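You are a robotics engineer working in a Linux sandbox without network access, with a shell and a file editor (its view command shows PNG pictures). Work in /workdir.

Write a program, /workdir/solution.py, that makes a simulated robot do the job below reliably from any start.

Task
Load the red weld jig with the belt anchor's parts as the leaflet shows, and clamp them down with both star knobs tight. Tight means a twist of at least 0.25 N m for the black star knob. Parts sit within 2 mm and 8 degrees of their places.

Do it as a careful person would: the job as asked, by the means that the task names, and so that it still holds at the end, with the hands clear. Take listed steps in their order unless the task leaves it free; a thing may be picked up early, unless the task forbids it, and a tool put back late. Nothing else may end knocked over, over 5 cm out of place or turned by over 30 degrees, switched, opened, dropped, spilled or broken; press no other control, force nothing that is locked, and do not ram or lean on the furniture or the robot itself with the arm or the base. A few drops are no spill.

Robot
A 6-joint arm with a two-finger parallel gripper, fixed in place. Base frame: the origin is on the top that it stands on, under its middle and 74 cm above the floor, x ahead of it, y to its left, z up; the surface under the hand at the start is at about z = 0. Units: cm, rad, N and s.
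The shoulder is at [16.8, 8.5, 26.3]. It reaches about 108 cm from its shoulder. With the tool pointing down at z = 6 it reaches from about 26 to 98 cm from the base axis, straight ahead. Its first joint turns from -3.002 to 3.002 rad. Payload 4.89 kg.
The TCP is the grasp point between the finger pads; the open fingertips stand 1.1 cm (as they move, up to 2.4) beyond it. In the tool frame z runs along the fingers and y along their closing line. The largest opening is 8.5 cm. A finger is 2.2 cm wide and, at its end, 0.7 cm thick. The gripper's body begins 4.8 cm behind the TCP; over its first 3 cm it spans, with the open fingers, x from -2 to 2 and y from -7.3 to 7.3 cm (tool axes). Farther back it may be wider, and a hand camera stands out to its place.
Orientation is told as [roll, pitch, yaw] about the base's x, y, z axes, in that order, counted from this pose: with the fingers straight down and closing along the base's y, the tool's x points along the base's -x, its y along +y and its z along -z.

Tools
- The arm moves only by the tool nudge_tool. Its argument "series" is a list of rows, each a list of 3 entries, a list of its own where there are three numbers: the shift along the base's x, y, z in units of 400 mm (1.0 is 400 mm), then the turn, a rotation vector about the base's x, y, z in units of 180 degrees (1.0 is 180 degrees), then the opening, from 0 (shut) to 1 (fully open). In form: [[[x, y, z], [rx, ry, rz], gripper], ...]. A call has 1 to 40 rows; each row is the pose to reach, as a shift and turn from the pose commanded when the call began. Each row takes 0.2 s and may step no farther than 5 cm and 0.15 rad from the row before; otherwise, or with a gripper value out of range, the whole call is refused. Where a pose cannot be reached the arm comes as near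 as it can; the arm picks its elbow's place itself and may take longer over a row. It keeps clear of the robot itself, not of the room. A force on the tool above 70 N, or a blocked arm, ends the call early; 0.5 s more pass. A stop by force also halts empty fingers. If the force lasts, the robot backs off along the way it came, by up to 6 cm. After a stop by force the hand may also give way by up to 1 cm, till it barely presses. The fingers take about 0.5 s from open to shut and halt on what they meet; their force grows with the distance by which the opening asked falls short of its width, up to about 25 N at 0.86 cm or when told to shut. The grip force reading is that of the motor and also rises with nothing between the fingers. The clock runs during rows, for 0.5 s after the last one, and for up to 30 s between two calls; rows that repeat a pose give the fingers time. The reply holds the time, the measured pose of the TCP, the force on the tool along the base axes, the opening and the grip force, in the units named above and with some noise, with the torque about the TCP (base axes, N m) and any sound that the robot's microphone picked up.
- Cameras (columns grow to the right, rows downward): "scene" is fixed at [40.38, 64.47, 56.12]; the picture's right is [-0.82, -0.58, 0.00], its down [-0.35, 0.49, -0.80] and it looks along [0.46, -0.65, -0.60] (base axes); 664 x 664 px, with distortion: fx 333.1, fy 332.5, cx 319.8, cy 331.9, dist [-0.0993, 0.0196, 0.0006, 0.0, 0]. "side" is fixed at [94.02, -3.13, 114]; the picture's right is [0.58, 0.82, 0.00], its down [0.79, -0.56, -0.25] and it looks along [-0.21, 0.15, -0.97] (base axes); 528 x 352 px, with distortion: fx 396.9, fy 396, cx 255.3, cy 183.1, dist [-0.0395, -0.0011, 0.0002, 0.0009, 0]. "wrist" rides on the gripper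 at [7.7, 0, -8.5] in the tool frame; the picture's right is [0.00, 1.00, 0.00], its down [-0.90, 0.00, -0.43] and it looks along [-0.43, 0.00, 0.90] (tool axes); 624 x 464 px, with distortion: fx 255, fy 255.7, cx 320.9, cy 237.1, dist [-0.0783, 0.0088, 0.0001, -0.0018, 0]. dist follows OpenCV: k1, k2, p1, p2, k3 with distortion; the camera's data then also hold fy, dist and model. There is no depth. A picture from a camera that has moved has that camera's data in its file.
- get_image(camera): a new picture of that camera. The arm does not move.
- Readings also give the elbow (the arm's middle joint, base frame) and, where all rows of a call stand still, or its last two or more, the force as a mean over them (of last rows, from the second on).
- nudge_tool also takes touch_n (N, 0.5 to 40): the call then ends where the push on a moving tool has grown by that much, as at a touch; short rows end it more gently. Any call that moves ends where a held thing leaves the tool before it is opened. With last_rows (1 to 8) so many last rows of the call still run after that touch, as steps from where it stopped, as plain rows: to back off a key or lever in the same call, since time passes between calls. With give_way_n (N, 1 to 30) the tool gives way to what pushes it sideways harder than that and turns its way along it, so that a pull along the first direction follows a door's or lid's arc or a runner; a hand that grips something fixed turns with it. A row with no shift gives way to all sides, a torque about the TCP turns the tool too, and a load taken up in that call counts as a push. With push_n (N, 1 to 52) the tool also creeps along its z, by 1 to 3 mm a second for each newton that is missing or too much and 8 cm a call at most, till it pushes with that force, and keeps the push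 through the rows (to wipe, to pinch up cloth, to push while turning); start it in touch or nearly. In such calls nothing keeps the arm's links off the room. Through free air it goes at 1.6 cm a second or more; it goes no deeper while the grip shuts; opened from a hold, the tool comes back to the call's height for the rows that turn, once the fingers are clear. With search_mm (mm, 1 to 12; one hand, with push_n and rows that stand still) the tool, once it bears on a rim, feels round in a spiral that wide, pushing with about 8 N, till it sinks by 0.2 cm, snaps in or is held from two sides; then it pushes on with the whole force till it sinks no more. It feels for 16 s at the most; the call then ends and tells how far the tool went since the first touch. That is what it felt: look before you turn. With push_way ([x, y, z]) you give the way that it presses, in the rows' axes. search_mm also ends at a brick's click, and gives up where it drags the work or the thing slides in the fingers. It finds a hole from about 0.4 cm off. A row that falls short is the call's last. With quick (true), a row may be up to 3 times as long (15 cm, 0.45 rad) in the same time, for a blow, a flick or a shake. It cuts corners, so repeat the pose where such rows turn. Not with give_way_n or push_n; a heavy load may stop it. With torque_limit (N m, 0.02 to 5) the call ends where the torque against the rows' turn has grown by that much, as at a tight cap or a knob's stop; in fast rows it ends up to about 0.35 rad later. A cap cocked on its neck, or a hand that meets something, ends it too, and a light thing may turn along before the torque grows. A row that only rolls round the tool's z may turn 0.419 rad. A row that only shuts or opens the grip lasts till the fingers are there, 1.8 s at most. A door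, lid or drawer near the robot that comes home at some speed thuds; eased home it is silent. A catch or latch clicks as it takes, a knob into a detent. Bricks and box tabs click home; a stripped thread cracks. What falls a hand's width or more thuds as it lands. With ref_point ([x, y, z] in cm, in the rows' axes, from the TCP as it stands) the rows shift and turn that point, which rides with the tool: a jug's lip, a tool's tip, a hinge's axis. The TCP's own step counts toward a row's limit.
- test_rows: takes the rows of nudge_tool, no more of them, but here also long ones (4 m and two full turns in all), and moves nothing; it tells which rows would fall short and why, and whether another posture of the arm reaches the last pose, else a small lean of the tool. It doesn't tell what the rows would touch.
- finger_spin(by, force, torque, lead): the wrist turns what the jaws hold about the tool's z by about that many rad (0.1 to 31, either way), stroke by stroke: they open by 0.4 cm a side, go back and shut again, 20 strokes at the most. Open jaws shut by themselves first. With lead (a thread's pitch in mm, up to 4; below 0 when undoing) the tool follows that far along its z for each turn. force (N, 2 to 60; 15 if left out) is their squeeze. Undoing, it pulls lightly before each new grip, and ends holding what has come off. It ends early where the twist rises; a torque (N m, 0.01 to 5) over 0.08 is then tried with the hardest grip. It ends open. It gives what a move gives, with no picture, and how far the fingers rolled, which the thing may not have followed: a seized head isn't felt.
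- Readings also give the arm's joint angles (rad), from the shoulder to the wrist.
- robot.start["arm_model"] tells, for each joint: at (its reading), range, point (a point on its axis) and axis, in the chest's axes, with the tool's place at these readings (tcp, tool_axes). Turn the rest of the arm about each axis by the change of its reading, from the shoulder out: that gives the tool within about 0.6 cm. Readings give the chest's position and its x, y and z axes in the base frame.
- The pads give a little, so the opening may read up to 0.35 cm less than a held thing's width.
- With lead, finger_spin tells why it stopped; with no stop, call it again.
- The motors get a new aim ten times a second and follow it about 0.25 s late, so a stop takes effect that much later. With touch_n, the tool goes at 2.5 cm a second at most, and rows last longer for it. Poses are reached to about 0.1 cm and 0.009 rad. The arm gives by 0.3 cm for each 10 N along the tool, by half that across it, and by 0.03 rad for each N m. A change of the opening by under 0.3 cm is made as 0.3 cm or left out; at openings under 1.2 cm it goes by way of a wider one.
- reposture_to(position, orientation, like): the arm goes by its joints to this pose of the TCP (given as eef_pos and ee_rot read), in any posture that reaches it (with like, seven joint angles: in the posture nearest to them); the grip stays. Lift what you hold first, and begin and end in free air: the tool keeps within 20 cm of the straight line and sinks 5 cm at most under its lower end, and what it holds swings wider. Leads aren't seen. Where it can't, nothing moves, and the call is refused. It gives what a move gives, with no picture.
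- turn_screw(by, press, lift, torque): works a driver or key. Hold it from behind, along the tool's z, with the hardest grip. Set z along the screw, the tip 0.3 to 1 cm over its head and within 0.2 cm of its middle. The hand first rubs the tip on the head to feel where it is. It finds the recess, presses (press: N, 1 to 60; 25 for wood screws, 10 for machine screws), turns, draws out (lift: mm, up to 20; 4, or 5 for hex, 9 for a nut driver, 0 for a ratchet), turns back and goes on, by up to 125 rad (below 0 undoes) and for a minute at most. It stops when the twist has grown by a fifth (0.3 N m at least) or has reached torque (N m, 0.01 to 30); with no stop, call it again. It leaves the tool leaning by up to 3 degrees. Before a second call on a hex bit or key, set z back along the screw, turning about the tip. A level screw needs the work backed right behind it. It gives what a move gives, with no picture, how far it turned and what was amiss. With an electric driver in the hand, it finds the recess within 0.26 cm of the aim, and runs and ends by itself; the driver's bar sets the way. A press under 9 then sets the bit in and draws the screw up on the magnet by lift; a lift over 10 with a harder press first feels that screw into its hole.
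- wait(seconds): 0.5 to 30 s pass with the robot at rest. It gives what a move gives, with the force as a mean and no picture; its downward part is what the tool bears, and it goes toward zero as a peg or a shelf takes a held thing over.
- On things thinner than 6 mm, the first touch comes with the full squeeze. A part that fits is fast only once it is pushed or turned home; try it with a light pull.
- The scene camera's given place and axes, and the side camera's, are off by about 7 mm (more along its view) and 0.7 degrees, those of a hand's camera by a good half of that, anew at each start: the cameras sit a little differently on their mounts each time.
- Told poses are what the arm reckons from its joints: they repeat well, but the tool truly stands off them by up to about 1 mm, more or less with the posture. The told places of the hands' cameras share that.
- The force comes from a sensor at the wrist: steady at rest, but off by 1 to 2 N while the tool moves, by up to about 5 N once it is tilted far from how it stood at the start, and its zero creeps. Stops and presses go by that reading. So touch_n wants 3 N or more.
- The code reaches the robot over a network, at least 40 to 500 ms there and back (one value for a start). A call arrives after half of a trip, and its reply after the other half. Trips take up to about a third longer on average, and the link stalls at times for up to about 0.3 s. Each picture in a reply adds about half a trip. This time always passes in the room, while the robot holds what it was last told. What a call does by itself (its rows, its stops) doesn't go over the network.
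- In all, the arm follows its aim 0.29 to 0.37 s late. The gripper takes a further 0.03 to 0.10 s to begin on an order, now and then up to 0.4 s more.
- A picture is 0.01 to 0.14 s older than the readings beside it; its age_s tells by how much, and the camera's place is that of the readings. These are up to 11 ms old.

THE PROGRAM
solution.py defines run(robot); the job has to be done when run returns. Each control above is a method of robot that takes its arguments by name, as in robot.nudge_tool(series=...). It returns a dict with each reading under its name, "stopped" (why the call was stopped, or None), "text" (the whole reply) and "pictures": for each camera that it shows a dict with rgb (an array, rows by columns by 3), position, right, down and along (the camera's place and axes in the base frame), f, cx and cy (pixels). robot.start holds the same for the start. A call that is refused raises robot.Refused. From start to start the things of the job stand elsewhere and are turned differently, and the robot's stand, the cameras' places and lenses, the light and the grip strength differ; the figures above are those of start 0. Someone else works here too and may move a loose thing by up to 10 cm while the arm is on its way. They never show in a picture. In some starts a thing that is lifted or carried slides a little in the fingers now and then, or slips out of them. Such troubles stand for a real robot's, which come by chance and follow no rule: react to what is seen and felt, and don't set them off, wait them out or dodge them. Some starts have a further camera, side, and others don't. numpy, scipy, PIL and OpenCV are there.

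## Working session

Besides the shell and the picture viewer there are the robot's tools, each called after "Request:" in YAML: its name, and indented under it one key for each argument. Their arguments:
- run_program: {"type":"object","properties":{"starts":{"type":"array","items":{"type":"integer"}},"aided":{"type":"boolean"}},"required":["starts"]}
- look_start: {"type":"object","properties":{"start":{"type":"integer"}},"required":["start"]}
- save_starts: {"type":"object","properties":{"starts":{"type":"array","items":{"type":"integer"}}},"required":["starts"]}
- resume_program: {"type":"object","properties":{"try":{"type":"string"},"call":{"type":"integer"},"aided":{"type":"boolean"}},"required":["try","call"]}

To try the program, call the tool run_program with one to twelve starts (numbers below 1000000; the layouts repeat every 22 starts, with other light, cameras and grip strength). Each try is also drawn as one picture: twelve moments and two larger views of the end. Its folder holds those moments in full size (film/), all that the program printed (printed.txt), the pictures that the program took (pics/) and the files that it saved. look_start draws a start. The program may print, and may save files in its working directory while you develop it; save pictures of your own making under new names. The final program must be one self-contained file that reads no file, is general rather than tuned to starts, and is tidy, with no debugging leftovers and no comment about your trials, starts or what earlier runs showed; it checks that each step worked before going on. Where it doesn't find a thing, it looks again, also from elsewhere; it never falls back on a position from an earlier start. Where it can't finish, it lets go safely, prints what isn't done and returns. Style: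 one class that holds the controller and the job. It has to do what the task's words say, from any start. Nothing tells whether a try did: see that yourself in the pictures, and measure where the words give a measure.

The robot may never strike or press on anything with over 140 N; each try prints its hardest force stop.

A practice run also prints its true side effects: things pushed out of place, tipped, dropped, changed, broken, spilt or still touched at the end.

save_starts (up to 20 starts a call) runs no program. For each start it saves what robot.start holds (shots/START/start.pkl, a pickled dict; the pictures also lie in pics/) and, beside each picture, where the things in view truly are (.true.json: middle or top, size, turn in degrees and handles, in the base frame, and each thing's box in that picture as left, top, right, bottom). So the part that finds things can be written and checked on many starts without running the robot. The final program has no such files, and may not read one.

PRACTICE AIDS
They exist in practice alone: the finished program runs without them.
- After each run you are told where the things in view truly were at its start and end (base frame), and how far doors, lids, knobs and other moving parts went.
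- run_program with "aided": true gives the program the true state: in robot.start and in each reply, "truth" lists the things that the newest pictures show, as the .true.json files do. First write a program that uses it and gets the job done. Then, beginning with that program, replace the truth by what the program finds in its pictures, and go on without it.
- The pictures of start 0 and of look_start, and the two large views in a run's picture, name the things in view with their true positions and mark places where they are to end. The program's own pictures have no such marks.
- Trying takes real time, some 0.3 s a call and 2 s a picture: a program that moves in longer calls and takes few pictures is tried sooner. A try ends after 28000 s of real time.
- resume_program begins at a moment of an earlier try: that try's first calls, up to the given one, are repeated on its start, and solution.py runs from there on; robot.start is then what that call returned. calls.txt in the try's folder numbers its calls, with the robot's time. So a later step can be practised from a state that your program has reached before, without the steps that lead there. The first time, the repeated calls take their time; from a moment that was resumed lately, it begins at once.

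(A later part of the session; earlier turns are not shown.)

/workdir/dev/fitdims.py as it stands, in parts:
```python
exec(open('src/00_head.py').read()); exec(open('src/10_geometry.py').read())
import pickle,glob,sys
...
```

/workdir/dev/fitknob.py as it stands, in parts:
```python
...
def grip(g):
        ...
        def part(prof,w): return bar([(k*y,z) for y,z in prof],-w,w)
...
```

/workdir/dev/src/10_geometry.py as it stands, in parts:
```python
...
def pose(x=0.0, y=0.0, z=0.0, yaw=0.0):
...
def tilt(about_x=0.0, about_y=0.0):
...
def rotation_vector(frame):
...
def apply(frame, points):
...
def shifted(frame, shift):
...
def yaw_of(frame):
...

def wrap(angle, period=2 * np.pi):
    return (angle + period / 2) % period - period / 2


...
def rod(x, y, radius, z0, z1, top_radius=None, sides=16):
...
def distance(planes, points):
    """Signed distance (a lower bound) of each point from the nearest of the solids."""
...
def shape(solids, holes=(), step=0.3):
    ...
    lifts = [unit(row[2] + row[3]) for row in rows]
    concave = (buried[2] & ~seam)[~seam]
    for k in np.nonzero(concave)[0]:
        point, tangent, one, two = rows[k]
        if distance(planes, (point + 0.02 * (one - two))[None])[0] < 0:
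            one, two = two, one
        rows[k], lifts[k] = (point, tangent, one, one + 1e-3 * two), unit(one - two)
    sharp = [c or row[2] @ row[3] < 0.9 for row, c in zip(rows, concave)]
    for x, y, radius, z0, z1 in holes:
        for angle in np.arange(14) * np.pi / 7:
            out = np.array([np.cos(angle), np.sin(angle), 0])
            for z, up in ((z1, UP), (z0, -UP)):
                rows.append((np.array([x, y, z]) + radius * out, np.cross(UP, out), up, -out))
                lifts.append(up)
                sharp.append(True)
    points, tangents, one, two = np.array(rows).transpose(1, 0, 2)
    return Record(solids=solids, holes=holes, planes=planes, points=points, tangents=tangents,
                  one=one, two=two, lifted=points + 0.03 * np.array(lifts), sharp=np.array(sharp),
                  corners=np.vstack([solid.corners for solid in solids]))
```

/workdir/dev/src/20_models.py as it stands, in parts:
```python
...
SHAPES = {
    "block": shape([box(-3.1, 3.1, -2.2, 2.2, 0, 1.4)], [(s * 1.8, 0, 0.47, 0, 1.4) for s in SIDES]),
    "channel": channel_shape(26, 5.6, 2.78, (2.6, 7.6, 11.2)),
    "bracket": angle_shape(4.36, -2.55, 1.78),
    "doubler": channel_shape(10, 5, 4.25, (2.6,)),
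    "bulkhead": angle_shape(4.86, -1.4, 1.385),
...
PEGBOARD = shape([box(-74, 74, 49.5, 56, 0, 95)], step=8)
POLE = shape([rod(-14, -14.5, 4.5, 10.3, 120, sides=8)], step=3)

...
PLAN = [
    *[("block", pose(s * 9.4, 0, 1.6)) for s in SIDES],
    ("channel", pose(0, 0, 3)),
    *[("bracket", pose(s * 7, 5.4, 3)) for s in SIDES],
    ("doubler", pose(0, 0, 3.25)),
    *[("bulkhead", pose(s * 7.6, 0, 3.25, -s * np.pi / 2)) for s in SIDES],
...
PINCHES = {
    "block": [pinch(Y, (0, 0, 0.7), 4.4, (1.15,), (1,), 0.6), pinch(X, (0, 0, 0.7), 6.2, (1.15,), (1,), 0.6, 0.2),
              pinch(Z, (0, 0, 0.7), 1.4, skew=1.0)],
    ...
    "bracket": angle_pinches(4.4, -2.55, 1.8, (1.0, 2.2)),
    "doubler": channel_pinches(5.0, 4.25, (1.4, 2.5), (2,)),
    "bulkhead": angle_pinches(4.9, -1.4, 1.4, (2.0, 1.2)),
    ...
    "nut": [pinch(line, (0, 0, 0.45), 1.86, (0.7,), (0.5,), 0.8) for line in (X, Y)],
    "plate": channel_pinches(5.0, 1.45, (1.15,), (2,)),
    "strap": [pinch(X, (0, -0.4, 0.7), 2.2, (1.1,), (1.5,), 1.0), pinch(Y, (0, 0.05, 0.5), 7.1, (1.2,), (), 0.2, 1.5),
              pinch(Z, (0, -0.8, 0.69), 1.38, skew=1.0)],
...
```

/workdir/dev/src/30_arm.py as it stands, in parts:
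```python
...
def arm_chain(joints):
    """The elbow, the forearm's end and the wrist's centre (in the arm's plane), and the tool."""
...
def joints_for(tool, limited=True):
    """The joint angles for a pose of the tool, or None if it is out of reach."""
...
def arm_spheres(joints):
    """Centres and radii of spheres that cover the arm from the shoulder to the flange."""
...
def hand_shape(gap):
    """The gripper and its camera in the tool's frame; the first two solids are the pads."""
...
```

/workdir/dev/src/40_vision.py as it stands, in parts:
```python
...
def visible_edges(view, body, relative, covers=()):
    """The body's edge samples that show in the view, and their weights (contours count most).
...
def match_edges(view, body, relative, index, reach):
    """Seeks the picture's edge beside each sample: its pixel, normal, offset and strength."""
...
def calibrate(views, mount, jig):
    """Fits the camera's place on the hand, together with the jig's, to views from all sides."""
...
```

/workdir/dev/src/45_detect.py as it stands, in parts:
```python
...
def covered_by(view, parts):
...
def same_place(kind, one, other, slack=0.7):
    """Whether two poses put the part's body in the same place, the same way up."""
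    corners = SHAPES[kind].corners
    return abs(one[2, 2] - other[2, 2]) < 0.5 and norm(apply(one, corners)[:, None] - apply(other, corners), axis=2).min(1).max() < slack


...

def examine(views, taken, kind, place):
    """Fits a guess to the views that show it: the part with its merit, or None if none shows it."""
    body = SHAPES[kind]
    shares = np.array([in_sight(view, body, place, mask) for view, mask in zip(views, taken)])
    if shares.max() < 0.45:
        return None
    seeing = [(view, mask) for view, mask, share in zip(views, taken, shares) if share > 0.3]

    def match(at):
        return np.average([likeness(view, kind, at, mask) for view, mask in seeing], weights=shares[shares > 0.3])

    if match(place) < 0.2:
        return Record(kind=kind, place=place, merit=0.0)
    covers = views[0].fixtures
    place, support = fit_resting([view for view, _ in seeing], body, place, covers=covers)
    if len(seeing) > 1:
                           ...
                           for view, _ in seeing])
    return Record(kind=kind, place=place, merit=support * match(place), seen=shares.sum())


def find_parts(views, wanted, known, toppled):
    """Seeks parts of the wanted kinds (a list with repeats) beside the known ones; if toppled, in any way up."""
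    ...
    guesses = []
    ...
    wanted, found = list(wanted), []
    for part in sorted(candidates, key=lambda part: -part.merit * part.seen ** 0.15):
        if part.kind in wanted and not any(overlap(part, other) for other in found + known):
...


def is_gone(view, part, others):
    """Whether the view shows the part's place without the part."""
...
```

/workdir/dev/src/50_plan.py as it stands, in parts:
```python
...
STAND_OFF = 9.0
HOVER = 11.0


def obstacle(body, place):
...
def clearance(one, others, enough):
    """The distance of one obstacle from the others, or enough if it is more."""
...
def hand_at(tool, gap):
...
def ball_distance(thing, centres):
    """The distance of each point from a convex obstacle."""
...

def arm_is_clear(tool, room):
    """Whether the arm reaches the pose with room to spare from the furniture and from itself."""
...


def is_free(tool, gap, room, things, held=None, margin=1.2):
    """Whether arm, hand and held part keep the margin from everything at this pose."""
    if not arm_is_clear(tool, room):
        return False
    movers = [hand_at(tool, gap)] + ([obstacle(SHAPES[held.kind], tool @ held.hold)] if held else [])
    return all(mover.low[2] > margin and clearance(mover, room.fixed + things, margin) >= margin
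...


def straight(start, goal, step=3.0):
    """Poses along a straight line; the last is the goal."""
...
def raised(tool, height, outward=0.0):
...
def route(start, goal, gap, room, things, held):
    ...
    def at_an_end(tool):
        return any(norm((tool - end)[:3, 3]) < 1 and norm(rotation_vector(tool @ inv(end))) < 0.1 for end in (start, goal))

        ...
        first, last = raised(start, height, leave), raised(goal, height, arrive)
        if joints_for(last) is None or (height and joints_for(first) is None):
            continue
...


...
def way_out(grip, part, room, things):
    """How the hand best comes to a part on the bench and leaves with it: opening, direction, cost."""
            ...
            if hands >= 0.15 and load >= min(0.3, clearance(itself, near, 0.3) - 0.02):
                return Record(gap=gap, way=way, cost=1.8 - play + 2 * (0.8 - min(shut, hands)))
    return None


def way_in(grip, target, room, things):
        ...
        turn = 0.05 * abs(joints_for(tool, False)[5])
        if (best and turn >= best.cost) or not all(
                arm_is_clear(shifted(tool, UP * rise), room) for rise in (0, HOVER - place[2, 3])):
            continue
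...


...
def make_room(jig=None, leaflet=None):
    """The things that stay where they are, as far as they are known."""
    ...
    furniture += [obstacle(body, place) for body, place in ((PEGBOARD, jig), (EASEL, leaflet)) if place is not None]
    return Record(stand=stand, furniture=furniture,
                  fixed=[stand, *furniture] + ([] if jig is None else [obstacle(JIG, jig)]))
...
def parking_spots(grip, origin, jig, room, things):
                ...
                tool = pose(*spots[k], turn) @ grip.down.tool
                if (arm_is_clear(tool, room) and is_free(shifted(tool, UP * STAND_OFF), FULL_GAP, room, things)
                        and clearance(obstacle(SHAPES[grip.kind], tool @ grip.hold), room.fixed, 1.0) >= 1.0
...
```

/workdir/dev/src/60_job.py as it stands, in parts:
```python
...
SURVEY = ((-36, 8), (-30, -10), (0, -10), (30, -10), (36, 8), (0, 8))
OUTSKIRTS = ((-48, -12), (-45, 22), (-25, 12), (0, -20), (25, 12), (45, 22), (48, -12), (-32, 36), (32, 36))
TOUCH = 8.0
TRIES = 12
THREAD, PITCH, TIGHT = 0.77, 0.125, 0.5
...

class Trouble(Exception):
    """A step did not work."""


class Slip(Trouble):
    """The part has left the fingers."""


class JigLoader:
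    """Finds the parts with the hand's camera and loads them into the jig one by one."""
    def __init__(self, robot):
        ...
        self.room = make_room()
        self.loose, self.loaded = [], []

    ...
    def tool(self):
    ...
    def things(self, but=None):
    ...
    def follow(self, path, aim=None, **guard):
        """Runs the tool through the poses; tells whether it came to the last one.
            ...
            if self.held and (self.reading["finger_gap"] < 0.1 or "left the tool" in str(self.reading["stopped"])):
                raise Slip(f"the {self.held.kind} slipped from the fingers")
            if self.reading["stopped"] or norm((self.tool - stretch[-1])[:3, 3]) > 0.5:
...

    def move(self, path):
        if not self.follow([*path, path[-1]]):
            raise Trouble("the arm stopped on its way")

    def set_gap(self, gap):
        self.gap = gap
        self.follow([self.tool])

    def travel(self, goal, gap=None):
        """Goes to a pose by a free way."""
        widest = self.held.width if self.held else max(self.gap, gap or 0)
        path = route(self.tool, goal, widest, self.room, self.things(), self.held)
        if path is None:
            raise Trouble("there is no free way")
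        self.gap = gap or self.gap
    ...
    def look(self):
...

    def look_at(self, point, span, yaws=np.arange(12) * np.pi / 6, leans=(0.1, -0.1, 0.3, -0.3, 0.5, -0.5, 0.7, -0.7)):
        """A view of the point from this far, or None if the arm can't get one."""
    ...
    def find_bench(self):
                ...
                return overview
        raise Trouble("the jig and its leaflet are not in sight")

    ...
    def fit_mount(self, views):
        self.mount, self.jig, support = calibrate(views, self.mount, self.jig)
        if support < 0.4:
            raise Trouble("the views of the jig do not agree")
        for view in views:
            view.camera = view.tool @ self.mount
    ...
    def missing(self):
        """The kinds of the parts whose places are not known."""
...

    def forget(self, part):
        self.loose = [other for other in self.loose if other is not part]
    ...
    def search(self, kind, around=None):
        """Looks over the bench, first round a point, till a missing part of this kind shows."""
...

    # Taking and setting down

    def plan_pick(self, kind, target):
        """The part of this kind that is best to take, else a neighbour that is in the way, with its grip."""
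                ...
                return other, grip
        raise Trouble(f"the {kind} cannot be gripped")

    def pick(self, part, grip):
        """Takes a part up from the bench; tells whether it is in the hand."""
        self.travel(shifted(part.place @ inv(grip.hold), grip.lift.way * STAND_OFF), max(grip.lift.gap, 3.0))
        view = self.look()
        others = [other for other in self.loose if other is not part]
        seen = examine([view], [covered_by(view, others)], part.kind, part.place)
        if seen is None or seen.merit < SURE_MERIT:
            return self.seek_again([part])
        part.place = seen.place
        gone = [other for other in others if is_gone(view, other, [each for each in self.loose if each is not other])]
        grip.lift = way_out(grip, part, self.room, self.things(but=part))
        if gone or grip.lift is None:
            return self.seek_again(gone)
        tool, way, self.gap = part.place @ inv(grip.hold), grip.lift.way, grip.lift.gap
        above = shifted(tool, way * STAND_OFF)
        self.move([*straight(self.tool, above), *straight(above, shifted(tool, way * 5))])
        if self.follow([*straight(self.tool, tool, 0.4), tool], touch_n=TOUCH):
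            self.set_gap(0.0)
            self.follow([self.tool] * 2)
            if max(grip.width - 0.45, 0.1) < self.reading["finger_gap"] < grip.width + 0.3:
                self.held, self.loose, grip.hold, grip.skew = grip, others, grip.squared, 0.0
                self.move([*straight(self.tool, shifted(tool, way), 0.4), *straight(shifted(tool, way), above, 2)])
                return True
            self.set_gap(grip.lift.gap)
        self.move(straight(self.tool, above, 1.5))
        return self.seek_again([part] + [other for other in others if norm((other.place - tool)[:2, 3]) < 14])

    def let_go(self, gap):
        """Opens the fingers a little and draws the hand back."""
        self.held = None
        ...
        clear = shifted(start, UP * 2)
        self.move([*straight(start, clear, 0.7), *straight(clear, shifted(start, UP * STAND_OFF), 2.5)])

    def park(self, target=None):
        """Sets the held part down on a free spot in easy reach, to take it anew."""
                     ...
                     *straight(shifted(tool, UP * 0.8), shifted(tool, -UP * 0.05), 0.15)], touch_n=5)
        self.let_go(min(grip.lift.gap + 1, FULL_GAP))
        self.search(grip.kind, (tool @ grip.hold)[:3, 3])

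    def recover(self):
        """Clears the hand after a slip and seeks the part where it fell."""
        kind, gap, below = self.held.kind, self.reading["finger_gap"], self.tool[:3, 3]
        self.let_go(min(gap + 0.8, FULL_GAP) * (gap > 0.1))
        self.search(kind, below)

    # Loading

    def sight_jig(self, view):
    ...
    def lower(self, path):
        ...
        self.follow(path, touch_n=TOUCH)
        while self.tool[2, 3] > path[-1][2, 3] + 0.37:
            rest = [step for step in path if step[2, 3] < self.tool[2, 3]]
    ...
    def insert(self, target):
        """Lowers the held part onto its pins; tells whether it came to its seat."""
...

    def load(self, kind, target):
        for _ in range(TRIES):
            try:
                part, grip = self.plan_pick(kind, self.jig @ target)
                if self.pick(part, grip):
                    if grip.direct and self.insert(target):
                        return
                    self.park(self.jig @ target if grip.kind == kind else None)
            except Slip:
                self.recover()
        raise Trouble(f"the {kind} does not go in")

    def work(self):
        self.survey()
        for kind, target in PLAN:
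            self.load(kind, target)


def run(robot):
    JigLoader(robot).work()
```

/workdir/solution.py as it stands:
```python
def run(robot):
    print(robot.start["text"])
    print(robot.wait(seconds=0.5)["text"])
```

```bash
cd /workdir; (for f in dev/src/[0-6]*.py; do cat $f; echo; echo; done; cat <<'E'
import pickle
def run(robot):
    j = JigLoader(robot); rng = np.random.default_rng(0); out = []; start = j.tool; room = j.room
    while len(out) < 420:
        r, az = rng.uniform(14, 42), rng.uniform(-1.3, 0.9)
        T = pose(6 + r * np.cos(az), r * np.sin(az), rng.uniform(2, 22), rng.uniform(-3.1, 3.1)) @ tilt(0, rng.uniform(-1, 1)) @ POINT_DOWN
        q = joints_for(T)
        if q is None: continue
        c, rad = arm_spheres(q); d = (distance(room.stand.planes, c[16:]) - rad[16:]).min()
        if not -1 < d < 8 or (c[:, 2] - rad).min() < 4 or clearance(hand_at(T, 8.5), [room.stand], 1) < 0.3: continue
        q0 = q.copy(); q0[1] = min(q[1], 0.1); q0[2] = 1.9; q0[3] = q0[1] + q0[2] - (q[1] + q[2] - q[3])
        js = [*np.linspace(joints_for(start), q0, 12)[1:], *np.linspace(q0, q, 21)[1:]]
        path = [arm_chain(x)[3] for x in js]
        rows = [[((s - start)[:3, 3] / 40).tolist(), (rotation_vector(s @ inv(start)) / np.pi).tolist(), 1.0] for s in path]
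        try: t = robot.test_rows(series=rows)['text']
        except robot.Refused as e: t = 'REFUSED ' + str(e)
        out.append((np.array(js), t))
    pickle.dump(out, open('tests.pkl', 'wb'))
E
) > solution.py
```

```text
(no output)
```

Request:
run_program:
  starts: [11]

```text
start 11: the program ran to its end; ended at 60 s after 420 calls; force stops 0; side effects: none; picture: runs/016_start11/film.png
truly, at the start (base frame, cm): long channel middle [74.3, 9.6, 1.4], turned 48.0 degrees; deep doubler middle [30.1, 9.7, 2.1], turned 4.0 degrees; shallow closing plate middle [77.0, 40.7, 0.7], turned -28.0 degrees; copper backing block middle [49.5, -15.7, 0.7], turned -13.0 degrees; black bulkhead middle [49.4, 2.5, 2.0], turned -116.0 degrees; gold angle bracket middle [29.7, -8.0, 2.0], turned 75.0 degrees; crush tube middle [57.3, 32.2, 2.0], turned 156.0 degrees; square weld nut middle [23.2, -2.8, 0.4], turned 50.0 degrees; square weld nut middle [41.1, 16.5, 0.4], turned 23.0 degrees; yellow strap clamp middle [52.2, -6.8, 0.7], turned -104.0 degrees; copper backing block middle [90.7, 38.9, 0.7], turned 106.0 degrees; black bulkhead middle [83.2, 53.6, 2.0], turned 53.0 degrees; gold angle bracket middle [99.3, 48.5, 2.0], turned 133.0 degrees; crush tube middle [62.8, 37.6, 2.0], turned -45.0 degrees; square weld nut middle [94.6, 26.7, 0.4], turned 49.0 degrees; square weld nut middle [76.2, 55.4, 0.4], turned -19.0 degrees
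truly, at the end (base frame, cm): long channel middle [74.3, 9.6, 1.4], turned 48.0 degrees; deep doubler middle [30.1, 9.7, 2.1], turned 4.0 degrees; shallow closing plate middle [77.0, 40.7, 0.7], turned -28.0 degrees; copper backing block middle [49.5, -15.7, 0.7], turned -13.0 degrees; black bulkhead middle [49.4, 2.5, 2.0], turned -116.0 degrees; gold angle bracket middle [29.7, -8.0, 2.0], turned 75.0 degrees; crush tube middle [57.3, 32.2, 2.0], turned 156.0 degrees; square weld nut middle [23.2, -2.8, 0.4], turned 50.0 degrees; square weld nut middle [41.1, 16.5, 0.4], turned 23.0 degrees; yellow strap clamp middle [52.2, -6.8, 0.7], turned -104.0 degrees; copper backing block middle [90.7, 38.9, 0.7], turned 106.0 degrees; black bulkhead middle [83.2, 53.6, 2.0], turned 53.0 degrees; gold angle bracket middle [99.3, 48.5, 2.0], turned 133.0 degrees; crush tube middle [62.8, 37.6, 2.0], turned -45.0 degrees; square weld nut middle [94.6, 26.7, 0.4], turned 49.0 degrees; square weld nut middle [76.2, 55.4, 0.4], turned -19.0 degrees
```

```bash
cd /workdir/dev; python3 - <<'E'
import pickle,re,collections
o=pickle.load(open('../runs/016_start11/tests.pkl','rb'))
c=collections.Counter(re.sub(r'-?\d+\.?\d*','N',t)[:260] for _,t in o)
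for k,v in c.most_common(8): print(v,repr(k))
for _,t in o[:40]:
    if 'body' in t: print(t[:500]); break
E
```

```text
338 'every row is in reach'
16 'would fall short: row N, N, N, N, N, N, N, N, N, N, N, N, N, N, N, N, N, N, N, N, N (row N: joint N at its end (N is at the shoulder); short by N cm and N rad; another posture of the arm reaches the last pose)'
12 'would fall short: row N, N, N, N, N, N, N, N, N, N, N, N, N, N, N, N, N, N, N, N, N, N (row N: joint N at its end (N is at the shoulder); short by N cm and N rad; another posture of the arm reaches the last pose)'
9 'would fall short: row N, N, N, N, N, N, N, N, N, N, N, N, N, N, N, N, N, N, N, N, N, N, N (row N: joint N at its end (N is at the shoulder); short by N cm and N rad; another posture of the arm reaches the last pose)'
6 "would fall short: row N, N, N (row N: the arm would meet the robot's body; short by N cm and N rad; no clear posture reaches the last pose from here; it does with the tool turned by [N, N, N] rad about the base axes)"
5 "would fall short: row N, N (row N: the arm would meet the robot's body; short by N cm and N rad; no clear posture reaches the last pose from here; it does with the tool turned by [N, N, N] rad about the base axes)"
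4 "would fall short: row N (row N: the arm would meet the robot's body; short by N cm and N rad; no clear posture reaches the last pose from here; it does with the tool turned by [N, N, N] rad about the base axes)"
4 "would fall short: row N, N, N, N (row N: the arm would meet the robot's body; short by N cm and N rad; no clear posture reaches the last pose from here; it does with the tool turned by [N, N, N] rad about the base axes)"
would fall short: row 10, 11, 12, 13, 14, 15, 16, 17, 18, 19, 20, 21, 22, 23, 24, 25, 26, 27, 28, 29, 30, 31 (row 10: the arm would meet the robot's body; short by 0.8 cm and 0.035 rad; no clear posture reaches the last pose from here; it does with the tool turned by [-0.227, -0.035, -0.122] rad about the base axes)
```

```bash
cd /workdir/dev; cat > t7.py <<'E'
from ds import *
import re
np.set_printoptions(precision=2,suppress=True,linewidth=200)
o=pickle.load(open('../runs/016_start11/tests.pkl','rb')); room=make_room()
def meas(q):
    c,r=arm_spheres(q); T=arm_chain(q)[3]; P=room.stand.planes; hand=apply(T,hand_shape(8.5).corners)
    d=[(distance(P[k:k+1],c[16:])-r[16:]).min() for k in (0,2)]
    return np.array([*d,(cdist(c[28:],c[:12])-r[28:,None]-r[:12]).min(),(cdist(hand,c[:28])-r[:28]).min(),distance(P,hand).min()])
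print('slab, column, wrist-upper, hand-arm, hand-stand')
ok=[];jl=[]
for js,t in o:
    m=re.search(r'\(row (\d+): (.*?);',t)
    if not m: ok.append(meas(js[-1])); continue
    k=int(m.group(1))-1
    if 'body' in m.group(2): print(k,js[k],meas(js[k]))
    else: jl.append((m.group(2)[:8],js[k].round(2)))
ok=np.array(ok); print(np.sort(ok,0)[:4]); print(len(jl)); [print(*x) for x in jl[:8]]
print(meas(np.array([-0.41,0.88,2.71,4.37,1.7,0.46])))
E
python3 t7.py
```

```text
slab, column, wrist-upper, hand-arm, hand-stand
9 [-1.9  -0.21  1.9   1.4   1.2   0.77] [36.66 24.3  25.47 15.2  24.94]
10 [-2.05 -0.53  1.9   0.67  1.55  0.03] [42.18 18.48 21.63  9.61 10.34]
28 [-1.52 -0.41  2.67  1.73  1.38  0.32] [12.28  2.08  6.93  0.68  4.26]
19 [-1.94 -0.02  2.18  1.97  0.85 -1.86] [23.29 13.76 20.35 16.99 18.41]
23 [-1.08 -0.48  2.38  1.19  1.57 -0.  ] [22.7  10.71 11.93  3.21  3.72]
30 [ 0.08 -0.78  2.78  2.24  1.54 -0.13] [18.47  2.04  2.4   3.55  5.92]
27 [-0.81 -0.85  2.55  1.59  1.33 -1.97] [24.3   9.85 10.85  3.24  8.62]
28 [-1.51 -0.53  2.61  1.68  1.6  -0.07] [16.01  5.45  8.86  0.73  3.87]
10 [-1.88 -0.23  1.9   1.58  1.36  1.16] [38.57 25.35 25.33 13.2  26.42]
30 [-2.14 -0.71  2.78  1.89  1.43 -2.47] [13.87  1.65  2.99  4.26  2.95]
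20 [-1.44 -0.99  2.31  1.08  1.46 -2.73] [32.8   9.1  13.54  2.29  2.66]
25 [-1.97  0.27  2.37  1.82  0.92  0.51] [10.67 10.34 15.87 16.83  5.06]
28 [-1.13 -0.62  2.51  1.41  1.18 -2.5 ] [21.37  9.68 10.54  2.42  9.61]
11 [-1.93 -0.5   1.94  1.18  1.67 -0.35] [41.91 18.21 25.32  8.55 15.41]
29 [-1.64 -0.84  2.62  1.72  1.32  1.32] [21.71  7.96  8.62  3.52  9.32]
23 [-1.93 -1.01  2.44  1.43  1.67 -1.54] [29.75  6.05 12.74  3.34  3.93]
29 [-1.72 -0.72  2.71  1.55  0.85 -2.2 ] [16.54  3.94  5.93  3.03  8.51]
22 [-1.26 -0.46  2.33  1.14  1.32 -2.87] [24.69 13.54 14.1   2.79  7.48]
25 [-1.17  0.82  2.53  4.01  1.86  0.36] [ 2.38 10.9  11.72  9.14  9.87]
8 [-1.94 -0.48  1.91  0.92  1.29 -2.26] [41.9  18.2  25.09 14.16 12.8 ]
27 [-1.82 -0.75  2.62  1.65  1.61 -0.19] [19.48  7.33  8.44  0.17  2.32]
22 [-0.96 -0.76  2.36  1.25  1.4  -2.69] [28.9  10.3  14.08  3.25  5.85]
23 [-0.81 -0.97  2.42  1.3   1.53 -2.9 ] [28.98  6.45 11.68  3.49  2.8 ]
26 [-1.3  -0.62  2.59  1.56  1.35  0.46] [18.1   6.81  8.5   3.28  6.73]
28 [-0.56 -0.89  2.62  1.71  1.76 -1.49] [22.37  7.4   8.64  3.28  4.18]
30 [-1.2  -0.02  2.61  1.61  1.47  0.07] [7.17 4.19 8.34 0.21 2.67]
25 [-1.01  0.9   2.55  4.11  2.15 -2.53] [ 1.    9.59 10.43  7.16  7.67]
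27 [-0.46 -0.93  2.62  1.7   1.59  1.13] [22.79  8.19  8.8   3.13  4.87]
24 [-0.93 -0.56  2.42  1.07  1.07  0.44] [23.44 11.47 10.75  2.21  9.53]
19 [-1.88 -1.04  2.27  0.85  1.24  0.68] [33.39 10.07 12.85  1.98  6.2 ]
8 [-2.06 -0.25  1.91  0.94  1.47  0.04] [35.41 20.78 25.1  11.65 13.65]
29 [-0.03  0.98  2.7   4.47  1.9  -2.83] [ 0.32  3.15  2.97  7.96 16.18]
22 [-2.3  -1.03  2.34  1.15  1.52 -2.85] [32.25  8.55 13.16  2.81  2.29]
27 [-1.31  0.82  2.54  3.99  1.96 -2.66] [ 2.57 10.66 11.74  8.56  7.28]
29 [-0.69 -0.68  2.6   1.53  1.66 -0.22] [18.41  7.07  7.6   0.2   1.01]
26 [-1.6  -1.02  2.52  1.48  1.3   1.48] [26.78  7.89 10.41  2.41  7.9 ]
26 [-1.86  0.06  2.45  2.43  1.21 -1.8 ] [12.6   7.68 13.13 14.3   9.66]
30 [-1.72 -0.32  2.66  1.6   1.39 -2.95] [10.78  2.96  6.03  2.77  2.87]
28 [-0.52  1.08  2.67  4.15  2.46 -2.06] [-0.45  3.36  7.96  2.59  7.6 ]
28 [-1.04  0.89  2.66  4.21  2.32 -2.42] [2.53 5.53 7.21 4.42 3.75]
29 [-1.24 -0.61  2.72  1.9   1.47  0.44] [14.84  2.93  5.14  1.76  5.28]
22 [-1.71 -0.53  2.33  1.07  1.5   0.08] [25.51 10.55 12.51  2.03  3.85]
10 [-1.96 -0.2   1.9   1.32  1.17  0.77] [36.1  24.06 25.62 15.42 23.99]
[[ 0.87 -0.48  2.15  0.15  0.37]
 [ 1.84 -0.22  2.2   1.    0.56]
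 [ 2.86 -0.09  2.24  1.14  0.61]
 [ 3.15  0.02  2.33  1.38  0.69]]
39
joint 6  [-0.71 -0.39  1.9   1.27  1.65  2.57]
joint 6  [-1.38 -0.18  1.91  2.08  1.17  1.88]
joint 6  [-1.15 -0.61  1.91  1.31  1.56  2.05]
joint 6  [-1.92 -0.38  1.9   1.49  1.39  1.4 ]
joint 6  [-0.56  0.1   1.9   1.25  1.82  2.88]
joint 6  [-0.93  0.1   1.9   2.04  1.54  2.48]
joint 6  [-1.53  0.1   1.9   2.09  1.25  1.85]
joint 6  [-1.19  0.03  1.91  1.89  1.59  2.13]
[ 3.55  3.86  3.69 10.41 18.64]
```

```bash
cd /workdir/dev; cat >> t7.py <<'E'
print('-----')
def far(q):
    m=meas(q); return m[0]>3 and m[1]>4.5 and m[2]>4.5 and m[3]>4.5
bad=[];good=[]
for js,t in o:
    m=re.search(r'\(row (\d+): (.*?);',t); k=int(m.group(1))-1 if m else len(js)
    good+=[q for q in js[max(0,k-25):k] if q[0]<-1.5]
    if m and 'body' in m.group(2) and far(js[k]): bad.append(js[k])
for q in bad:
    c,r=arm_spheres(q); d=norm(c[:,:2]-[-14,-14.5],axis=1)-r; i=d.argmin(); print(q,'pole axis %.1f'%d[i],i,c[i],'tool',arm_chain(q)[3][:3,3])
G=np.array([[*q[:3],(norm(arm_spheres(q)[0][:,:2]-[-14,-14.5],axis=1)-arm_spheres(q)[1]).min()] for q in good]); print(len(G)); print(G[np.argsort(G[:,3])[:8]])
E
python3 t7.py | sed -n '/-----/,$p'; python3 - <<'E'
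import pickle,numpy as np,glob
for f in sorted(glob.glob('/workdir/dev/worlds/*.pkl')):
    w=pickle.load(open(f,'rb')); a=[(round(np.arctan2(p[1,3],p[0,3]-6)-np.arcsin(min(1,13.4/np.hypot(p[0,3]-6,p[1,3]))),2)) for k,p in w['parts']]
    print(f[-6:-4],min(a),max(a),end='; ')
E
```

```text
-----
[-1.9  -0.21  1.9   1.4   1.2   0.77] pole axis 10.1 24 [ -0.34 -18.48  64.32] tool [ 16.24 -38.51  38.5 ]
[-2.05 -0.53  1.9   0.67  1.55  0.03] pole axis 7.0 28 [ -2.79 -14.61  70.75] tool [ 14.23 -14.45  45.85]
[-1.94 -0.02  2.18  1.97  0.85 -1.86] pole axis 9.4 23 [ -1.1  -18.53  54.97] tool [ 19.81 -46.02  27.31]
[-1.88 -0.23  1.9   1.58  1.36  1.16] pole axis 10.6 24 [  0.27 -17.9   64.8 ] tool [ 12.34 -41.09  39.25]
[-1.97  0.27  2.37  1.82  0.92  0.51] pole axis 8.7 22 [ -2.45 -20.05  48.44] tool [ 22.84 -32.07  12.31]
[-1.93 -0.5   1.94  1.18  1.67 -0.35] pole axis 8.7 28 [ -1.37 -16.98  68.59] tool [  8.7  -24.4   42.75]
[-1.94 -0.48  1.91  0.92  1.29 -2.26] pole axis 8.3 28 [ -1.83 -17.39  69.66] tool [ 18.7  -22.55  44.47]
[-2.06 -0.25  1.91  0.94  1.47  0.04] pole axis 6.8 25 [ -4.12 -19.08  64.61] tool [ 10.45 -25.38  39.29]
[-1.86  0.06  2.45  2.43  1.21 -1.8 ] pole axis 10.8 24 [  0.38 -18.59  45.68] tool [ 17.18 -38.72  13.65]
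[-1.96 -0.2   1.9   1.32  1.17  0.77] pole axis 9.0 24 [ -1.51 -18.38  64.27] tool [ 15.28 -37.63  38.48]
998
[[-1.97  0.17  2.09  8.7 ]
 [-1.97  0.18  2.12  8.7 ]
 [-1.97  0.16  2.06  8.7 ]
 [-1.97  0.19  2.15  8.7 ]
 [-1.97  0.15  2.02  8.7 ]
 [-1.97  0.2   2.18  8.7 ]
 [-1.97  0.13  1.99  8.7 ]
 [-1.97  0.22  2.21  8.7 ]]
/0 -0.71 0.52; /1 -1.67 0.49; 10 -1.18 0.62; 11 -1.06 0.52; 12 -0.77 0.66; 13 -1.66 -0.14; /2 -1.2 -0.17; /3 -0.6 0.46; /4 -1.35 -0.08; /5 -0.92 0.12; /6 -0.88 0.55; /7 -0.97 0.72; /8 -1.69 -0.64; /9 -1.49 -0.37; 
```

```bash
cd /workdir/dev; cat >> t7.py <<'E'
print('=====')
good=[]
for js,t in o:
    m=re.search(r'\(row (\d+): (.*?);',t); k=int(m.group(1))-1 if m else len(js)
    good+=[q for q in js[:k] if q[0]<-1.4]
GS=[arm_spheres(q) for q in good[::3]]; GC=np.vstack([c for c,r in GS]); GR=np.concatenate([r for c,r in GS]); BS=[arm_spheres(q) for q in bad]
res=[]
for x in np.arange(-22,0,1.):
  for y in np.arange(-24,-6,1.):
    g=(norm(GC[:,:2]-[x,y],axis=1)-GR).min(); b=[(norm(c[:,:2]-[x,y],axis=1)-r).min() for c,r in BS]
    res.append((max(b)-g,x,y,g,max(b)))
print(np.array(sorted(res)[:6]))
E
python3 t7.py | sed -n '/=====/,$p'
```

```text
=====
[[  1.6   -2.   -13.    -1.77  -0.18]
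 [  1.6   -3.   -13.    -0.85   0.76]
 [  1.62  -1.   -13.    -2.68  -1.07]
 [  1.63  -2.   -12.    -1.49   0.14]
 [  1.64  -4.   -13.     0.07   1.71]
 [  1.64  -1.   -14.    -3.09  -1.44]]
```

```bash
cd /workdir/dev; cp -r src src_ctx3; python3 - <<'E'
import re
def sub(f,a,b,n=1):
    p='src/'+f; s=open(p).read(); assert s.count(a)>=1,(f,a); open(p,'w').write(s.replace(a,b) if n==0 else s.replace(a,b,n))
sub('10_geometry.py','def wrap(angle, period=2 * np.pi):\n    return (angle + period / 2) % period - period / 2\n',
'''def separation(one, other):
    """How far two poses are apart, a tenth of a radian counting as a centimetre."""
    return norm((one - other)[:3, 3]) + 7.1 * norm((one - other)[:3, :3])
''')
sub('10_geometry.py','''    for x, y, radius, z0, z1 in holes:
        for angle''','''    edge_count = len(rows)
    for x, y, radius, z0, z1 in holes:
        for angle''')
sub('10_geometry.py','''                  corners=np.vstack([solid.corners for solid in solids]))''','''                  rims=np.arange(len(rows)) >= edge_count, corners=np.vstack([solid.corners for solid in solids]))''')
sub('20_models.py','rod(-14, -14.5, 4.5, 10.3, 120, sides=8)','rod(-14, -14.5, 8, 10.3, 120, sides=8)')
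sub('50_plan.py','HOVER = 11.0\n','HOVER = 11.0\nLEEWAY = 2.9\n')
s=open('src/50_plan.py').read()
a=s.index('def arm_is_clear'); b=s.index('def is_free')
s=s[:a]+'''def leeway(tool, room):
    """The arm's distance from the furniture at this pose; zero if it cannot go there."""
    joints = joints_for(tool)
    if joints is None or any(separation(tool, other) < 2.5 for other in room.shunned):
        return 0.0
    centres, radii = arm_spheres(joints)
    hand = apply(tool, hand_shape(FULL_GAP).corners)
    if ((centres[:, 2] - radii).min() < 5.0 or (distance(room.stand.planes, centres[16:]) - radii[16:]).min() < 4.3
            or (cdist(hand, centres[:28]) - radii[:28]).min() < 4.3):
        return 0.0
    return min((ball_distance(thing, centres) - radii).min() for thing in room.furniture)


'''+s[b:]
open('src/50_plan.py','w').write(s)
sub('50_plan.py','''    if not arm_is_clear(tool, room):
        return False
    movers''','''    if leeway(tool, room) < LEEWAY + margin:
        return False
    movers''')
sub('50_plan.py','''        return any(norm((tool - end)[:3, 3]) < 1 and norm(rotation_vector(tool @ inv(end))) < 0.1 for end in (start, goal))''','''        return min(separation(tool, start), separation(tool, goal)) < 1.5''')
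sub('50_plan.py','''        if joints_for(last) is None or (height and joints_for(first) is None):''','''        if joints_for(last) is None or (height and joints_for(first) is None) or (height < 24 and not bent):''')
sub('50_plan.py','''    if not arm_is_clear(tool, room):
        return None
    near, body''','''    spare = leeway(tool, room)
    if spare < LEEWAY:
        return None
    near, body''')
sub('50_plan.py','cost=1.8 - play + 2 * (0.8 - min(shut, hands)))','cost=1.8 - play + 2 * (0.8 - min(shut, hands)) + 2 * max(4.5 - spare, 0))')
sub('50_plan.py','''not all(
                arm_is_clear(shifted(tool, UP * rise), room) for rise in (0, HOVER - place[2, 3])):''','''any(
                leeway(shifted(tool, UP * rise), room) < LEEWAY + 0.7 for rise in (0, HOVER - place[2, 3])):''')
sub('50_plan.py','if (arm_is_clear(tool, room) and is_free(','if (leeway(tool, room) > LEEWAY + 1.5 and is_free(')
sub('50_plan.py','return Record(stand=stand, furniture=furniture,','return Record(stand=stand, furniture=furniture, shunned=[],')
# detection
sub('45_detect.py','''    """Whether two poses put the part's body in the same place, the same way up."""
    corners = SHAPES[kind].corners
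    return abs(one[2, 2] - other[2, 2]) < 0.5 and norm(apply(one, corners)[:, None] - apply(other, corners), axis=2).min(1).max() < slack
''','''    """Whether two poses put the part's body and its holes in the same place, the same way up."""
    body = SHAPES[kind]
    marks = np.vstack([body.corners, body.points[body.rims]])
    return abs(one[2, 2] - other[2, 2]) < 0.5 and cdist(apply(one, marks), apply(other, marks)).min(1).max() < slack
''')
sub('45_detect.py','''def examine(views''','''def hole_evidence(views, body, place):
    """Above zero where the views show the body's holes in their places, below where they show none."""
    votes = []
    for view in views:
        relative = inv(view.camera) @ place
        index = visible_edges(view, body, relative)[0]
        if body.rims[index].any():
            _, _, offset, strength = match_edges(view, body, relative, index[body.rims[index]], 2)
            votes += list(strength * np.exp(-(offset / 1.1) ** 2) - 0.35)
    return sum(votes) / (len(votes) + 8)


def examine(views''')
sub('45_detect.py','''    return Record(kind=kind, place=place, merit=support * match(place), seen=shares.sum())''','''    merit = support * match(place)
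    holes = hole_evidence([view for view, _ in seeing], body, place)
    return Record(kind=kind, place=place, merit=merit, rank=merit * shares.sum() ** 0.15 * (1 + 0.4 * holes))''')
sub('45_detect.py','key=lambda part: -part.merit * part.seen ** 0.15','key=lambda part: -part.rank')
E
grep -n "wrap(" src/*.py; grep -n arm_is_clear src/*.py; (timeout 570 python3 plan1.py 12 0 1 2 3 4 5 > o1.txt &  timeout 570 python3 plan1.py 6 7 8 9 10 11 13 > o2.txt; wait); cat o1.txt o2.txt
```

```text
12 35s block r57 c2.2 lean0 w6.2 PARK0.0; plate r100 c6.0 lean24 w0.2 PARK1.0; knob r95 c2.6 lean9 w3.7 PARK0.0
0 47s block r81 c2.1 lean17 w6.2; block r43 c2.6 lean17 w4.4; bracket r101 c5.5 lean38 w0.2; nut r50 c3.3 lean0 w1.9 PARK-0.6; nut r22 c3.3 lean24 w1.9; knob r95 c3.1 lean24 w3.7 PARK0.0
1 41s block r28 c2.1 lean17 w6.2; doubler r17 c2.4 lean45 w5.0; tube r14 c2.4 lean45 w2.0; strap r26 c2.3 lean38 w2.2
2 30s block r98 c2.2 lean17 w6.2; bracket r105 c4.2 lean45 w0.2 PARK-0.2; bulkhead r98 c3.8 lean17 w0.2 PARK-0.6
3 38s bracket r24 c2.2 lean38 w0.2; bracket r97 c4.6 lean31 w0.2 PARK-0.8; nut r105 c4.2 lean45 w1.9 PARK-0.2
4 42s doubler r104 c5.2 lean38 w5.0 PARK0.6; nut r24 c3.1 lean24 w1.9 PARK0.0; nut r90 c3.9 lean38 w1.9 PARK0.2; knob r102 c3.6 lean38 w3.7 PARK0.0
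5 32s bulkhead r88 c2.5 lean9 w0.2; strap r105 c4.5 lean45 w2.2 PARK-0.4; knob r98 c2.9 lean17 w3.7 PARK0.0
6 40s block r74 c2.1 lean17 w6.2; bracket r91 c3.2 lean17 w0.2 PARK0.2; nut r96 c3.1 lean24 w1.9; knob r27 c2.9 lean17 w3.7 PARK0.0; knob r103 c3.4 lean31 w3.7 PARK0.0
7 37s doubler r17 c2.2 lean38 w5.0; knob r97 c2.9 lean17 w3.7 PARK0.0; knob r18 c3.6 lean38 w3.7 PARK0.0
8 39s block r98 c3.2 lean17 w6.2; bulkhead r29 c3.3 lean38 w0.2; nut r68 c3.2 lean0 w1.9 PARK0.2; strap r102 c3.7 lean31 w7.1
9 31s block r56 c2.1 lean17 w6.2; block r22 c2.2 lean31 w6.2; bracket r97 c2.9 lean31 w0.2
10 43s block r97 c7.9 lean31 w4.4 PARK-0.6; strap r67 c2.1 lean0 w7.1; knob r26 c2.9 lean17 w3.7 PARK0.0; knob r96 c3.1 lean24 w3.7 PARK0.0
11 39s block r93 c2.1 lean31 w6.2; bracket r25 c2.4 lean45 w0.2; bracket r105 c5.8 lean38 w0.2 PARK1.0; nut r17 c2.3 lean38 w1.9; knob r32 c2.6 lean9 w3.7 PARK0.0
13 37s bracket r94 c4.6 lean31 w0.2 PARK-0.8; bulkhead r17 c2.9 lean45 w0.2
```

```bash
cd /workdir/dev; python3 - <<'E'
def sub(f,a,b,n=1):
    p='src/'+f; s=open(p).read(); assert s.count(a)>=1,(f,a); open(p,'w').write(s.replace(a,b) if n==0 else s.replace(a,b,n))
def cut(f,a,b,new):
    p='src/'+f; s=open(p).read(); i=s.index(a); j=s.index(b,i) if b else len(s); open(p,'w').write(s[:i]+new+s[j:])
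sub('20_models.py','4.4, (1.15,), (1,), 0.6)','4.4, (1.15,), (1, 2), 0.6)')
sub('20_models.py','(1.4, 2.5), (2,))','(1.4, 2.5), (2, 3.6))')
sub('20_models.py','(1.15,), (2,)),','(1.15,), (2, 3.6)),')
sub('20_models.py','2.2, (1.1,), (1.5,), 1.0)','2.2, (1.1,), (1.2, 2.2), 1.0)')
J='60_job.py'
cut(J,'class Trouble','class JigLoader','''class Trouble(Exception):
    """The job cannot go on."""


class Setback(Trouble):
    """A step did not work, but may be begun anew."""


''')
sub(J,'self.loose, self.loaded = [], []','self.loose, self.loaded, self.lost = [], [], []')
sub(J,'''                raise Slip(f"the {self.held.kind} slipped from the fingers")''','''                self.lose()''')
cut(J,'    def move(self','    def set_gap','''    def move(self, path):
        """Follows a path that should be free; if the arm is stopped, it backs off and shuns that pose."""
        start = self.tool
        if not self.follow([*path, path[-1]]):
            reached = np.argmin([separation(step, self.tool) for step in path])
            self.room.shunned.append(path[min(reached + 1, len(path) - 1)])
            back = [start, *path[:reached]][:-4:-1]
            self.follow([*straight(self.tool, back[0]), *back[1:]])
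            raise Setback("the arm stopped on its way")

''')
sub(J,'raise Trouble("there is no free way")','self.room.shunned.append(goal)\n            raise Setback("there is no free way")')
sub(J,'raise Trouble("the jig and its leaflet are not in sight")','raise Setback("the jig and its leaflet are not in sight")')
sub(J,'raise Trouble("the views of the jig do not agree")','raise Setback("the views of the jig do not agree")')
sub(J,'''        self.mount, self.jig, support = calibrate(views, self.mount, self.jig)
        if support < 0.4:
            raise Setback("the views of the jig do not agree")
''','''        mount, jig, support = calibrate(views, self.mount, self.jig)
        if support < 0.4:
            raise Setback("the views of the jig do not agree")
        self.mount, self.jig = mount, jig
''')
sub(J,'''    def look_at(self, point, span, yaws=np.arange(12) * np.pi / 6, leans=(0.1, -0.1, 0.3, -0.3, 0.5, -0.5, 0.7, -0.7)):''','''    def look_at(self, point, span, yaws=ALL_ROUND, leans=STEEP):''')
sub(J,'TOUCH = 8.0\n','''ALL_ROUND = np.arange(12) * np.pi / 6
STEEP = (0.1, -0.1, 0.3, -0.3, 0.5, -0.5, 0.7, -0.7)
OBLIQUE = (-0.35, -0.2, -0.5, 0, 0.7, -0.7, 0.5, 0.2)
TOUCH = 8.0
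''')
cut(J,'    def forget(self','    # Taking and setting down','''    def forget(self, parts):
        """Notes that these parts have to be sought anew, first round the places where they were."""
        self.loose = [other for other in self.loose if not any(other is part for part in parts)]
        self.lost += [(part.kind, part.place[:3, 3]) for part in parts]

    def forget_gone(self, view, but=None):
        """Forgets the parts that the view no longer shows in their places; tells whether there were any."""
        gone = [part for part in self.loose
                if part is not but and is_gone(view, part, [other for other in self.loose if other is not part])]
        self.forget(gone)
        return bool(gone)

    def search(self, kind, around=None):
        """Looks over the bench, first round a point, till a missing part of this kind shows."""
        spots = [apply(self.jig, [*spot, 0]) for spot in SURVEY + OUTSKIRTS]
        if around is not None:
            spots = [around * [1, 1, 0], *sorted(spots, key=lambda spot: norm(spot - around))]
        for spot in spots:
            first = kind in self.missing() and self.look_at(spot, 29, leans=OBLIQUE)
            if first:
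                across = yaw_of(self.tool @ POINT_DOWN) + np.linspace(1.3, 2 * np.pi - 1.3, 9)
                views = [first, *filter(None, [self.look_at(spot, 29, across, OBLIQUE)])]
                for view in views:
                    self.forget_gone(view)
                found = find_parts(views, self.missing(), self.loose, toppled=True)
                self.loose += found
                if any(part.kind == kind for part in found):
                    return

    def find_lost(self):
        while self.lost:
            self.search(*self.lost[0])
            del self.lost[0]

''')
sub(J,'raise Trouble(f"the {kind} cannot be gripped")','''if not self.room.shunned:
            raise Trouble(f"the {kind} cannot be gripped")
        self.room.shunned.clear()
        raise Setback(f"no grip on the {kind} has worked")''')
cut(J,'    def pick(self','    def let_go','''    def pick(self, part, grip):
        """Takes a part up from the bench, after a close look at it and its neighbours."""
        self.travel(shifted(part.place @ inv(grip.hold), grip.lift.way * STAND_OFF), max(grip.lift.gap, 3.0))
        view = self.look()
        others = [other for other in self.loose if other is not part]
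        seen = examine([view], [covered_by(view, others)], part.kind, part.place)
        if seen is None or seen.merit < SURE_MERIT:
            self.forget([part])
            raise Setback(f"the {part.kind} is not where it was")
        part.place = seen.place
        grip.lift = way_out(grip, part, self.room, self.things(but=part))
        if self.forget_gone(view, but=part) or grip.lift is None:
            raise Setback(f"things round the {part.kind} have moved")
        tool, way, self.gap = part.place @ inv(grip.hold), grip.lift.way, grip.lift.gap
        above = shifted(tool, way * STAND_OFF)
        self.move([*straight(self.tool, above), *straight(above, shifted(tool, way * 5))])
        if self.follow([*straight(self.tool, tool, 0.4), tool], touch_n=TOUCH):
            self.set_gap(0.0)
            self.follow([self.tool] * 2)
            if max(grip.width - 0.45, 0.1) < self.reading["finger_gap"] < grip.width + 0.3:
                self.held, self.loose, grip.hold, grip.skew = grip, others, grip.squared, 0.0
                return self.move([*straight(self.tool, shifted(tool, way), 0.4), *straight(shifted(tool, way), above, 2)])
            self.set_gap(grip.lift.gap)
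        self.room.shunned.append(tool)
        self.forget([part] + [other for other in others if norm((other.place - tool)[:2, 3]) < 14])
        self.follow(straight(self.tool, above, 1.5))
        raise Setback(f"the fingers did not close on the {part.kind}")

''')
sub(J,'''        self.move([*straight(start, clear, 0.7), *straight(clear, shifted(start, UP * STAND_OFF), 2.5)])
''','''        self.follow([*straight(start, clear, 0.7), *straight(clear, shifted(start, UP * STAND_OFF), 2.5),
                     shifted(start, UP * STAND_OFF)])
''')
cut(J,"        self.let_go(min(grip.lift.gap + 1, FULL_GAP))\n","    # Loading",'''        self.let_go(min(grip.lift.gap + 1, FULL_GAP))
        self.lost.append((grip.kind, (tool @ grip.hold)[:3, 3]))

    def lose(self):
        """Clears the hand after a slip and notes where to seek the part."""
        kind, gap = self.held.kind, self.reading["finger_gap"]
        self.lost.append((kind, self.tool[:3, 3]))
        self.let_go(min(gap + 0.8, FULL_GAP) * (gap > 0.1))
        raise Setback(f"the {kind} slipped from the fingers")

''')
sub(J,'while self.tool[2, 3] > path[-1][2, 3] + 0.37:','while self.tool[2, 3] > path[-1][2, 3] + 0.67:')
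cut(J,'    def load(self','def run(robot)','''    def load(self, kind, target):
        """Brings a part of this kind to its place, by way of the bench if it needs another grip."""
        while True:
            if not self.held:
                self.find_lost()
                self.pick(*self.plan_pick(kind, self.jig @ target))
            if self.held.kind == kind and self.held.direct and self.insert(target):
                return
            self.park(self.jig @ target if self.held.kind == kind else None)
            yield

    # The job

    def persist(self, step, *arguments):
        """Runs a step, and begins it anew after each setback."""
        for tries_left in reversed(range(TRIES)):
            try:
                return step(*arguments)
            except Setback:
                if not tries_left:
                    raise

    def withdraw(self):
        """Sets down what is still held and takes the hand clear."""
        if self.held:
            self.park()
        self.travel(raised(self.tool, 28), FULL_GAP)

    def work(self):
        try:
            self.persist(self.survey)
            for kind, target in PLAN:
                self.room.shunned.clear()
                self.persist(self.load, kind, target)
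        except (Trouble, self.robot.Refused) as trouble:
            print(f"Not done, as {trouble}:", ", ".join(kind for kind, _ in PLAN[len(self.loaded):]))
        try:
            self.persist(self.withdraw)
        except (Trouble, self.robot.Refused) as trouble:
            print(f"The hand could not withdraw, as {trouble}.")


''')
cut(J,'        while True:\n            if not self.held:','    # The job','''        if not self.held:
            self.find_lost()
            self.pick(*self.plan_pick(kind, self.jig @ target))
        wanted = self.held.kind == kind
        if not (wanted and self.held.direct and self.insert(target)):
            self.park(self.jig @ target if wanted else None)
            raise Setback(f"the {kind} does not go in")

''')
sub(J,'TRIES = 12','TRIES = 14')
E
sed -n '/def insert/,/def is_seated/p' src/60_job.py
```

```text
    def insert(self, target):
        """Lowers the held part onto its pins; tells whether it came to its seat."""
        grip = self.held
        for _ in range(3):
            entry = way_in(grip, self.jig @ target, self.room, self.things())
            if entry is None:
                return False
            local = inv(self.jig) @ entry.place
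            self.travel(shifted(entry.place, UP * (HOVER - local[2, 3])) @ inv(grip.hold))
            view = self.look()
            before = self.tool @ grip.hold
            grip.hold, support = fit_hold(view, self.mount, grip)
            if support < 0.3:
                return False
            if not same_place(grip.kind, before, self.tool @ grip.hold, 0.4):
                continue
            jig = self.sight_jig(view)
            path = [jig @ step @ inv(grip.hold) for step in descent(grip.kind, local)]
            self.move(straight(self.tool, path[0]))
            if self.screw_down(path) if grip.kind == "knob" else self.lower(path):
                self.let_go(entry.gap)
                self.loaded.append(Record(kind=grip.kind, place=self.jig @ local))
                if not self.check_seat(self.loaded[-1]):
                    raise Trouble(f"the {grip.kind} is not in its seat")
                return True
            self.move(straight(self.tool, shifted(self.tool, UP * (path[0] - self.tool)[2, 3]), 1.0))
        return False

    def is_seated(self, part, view):
```

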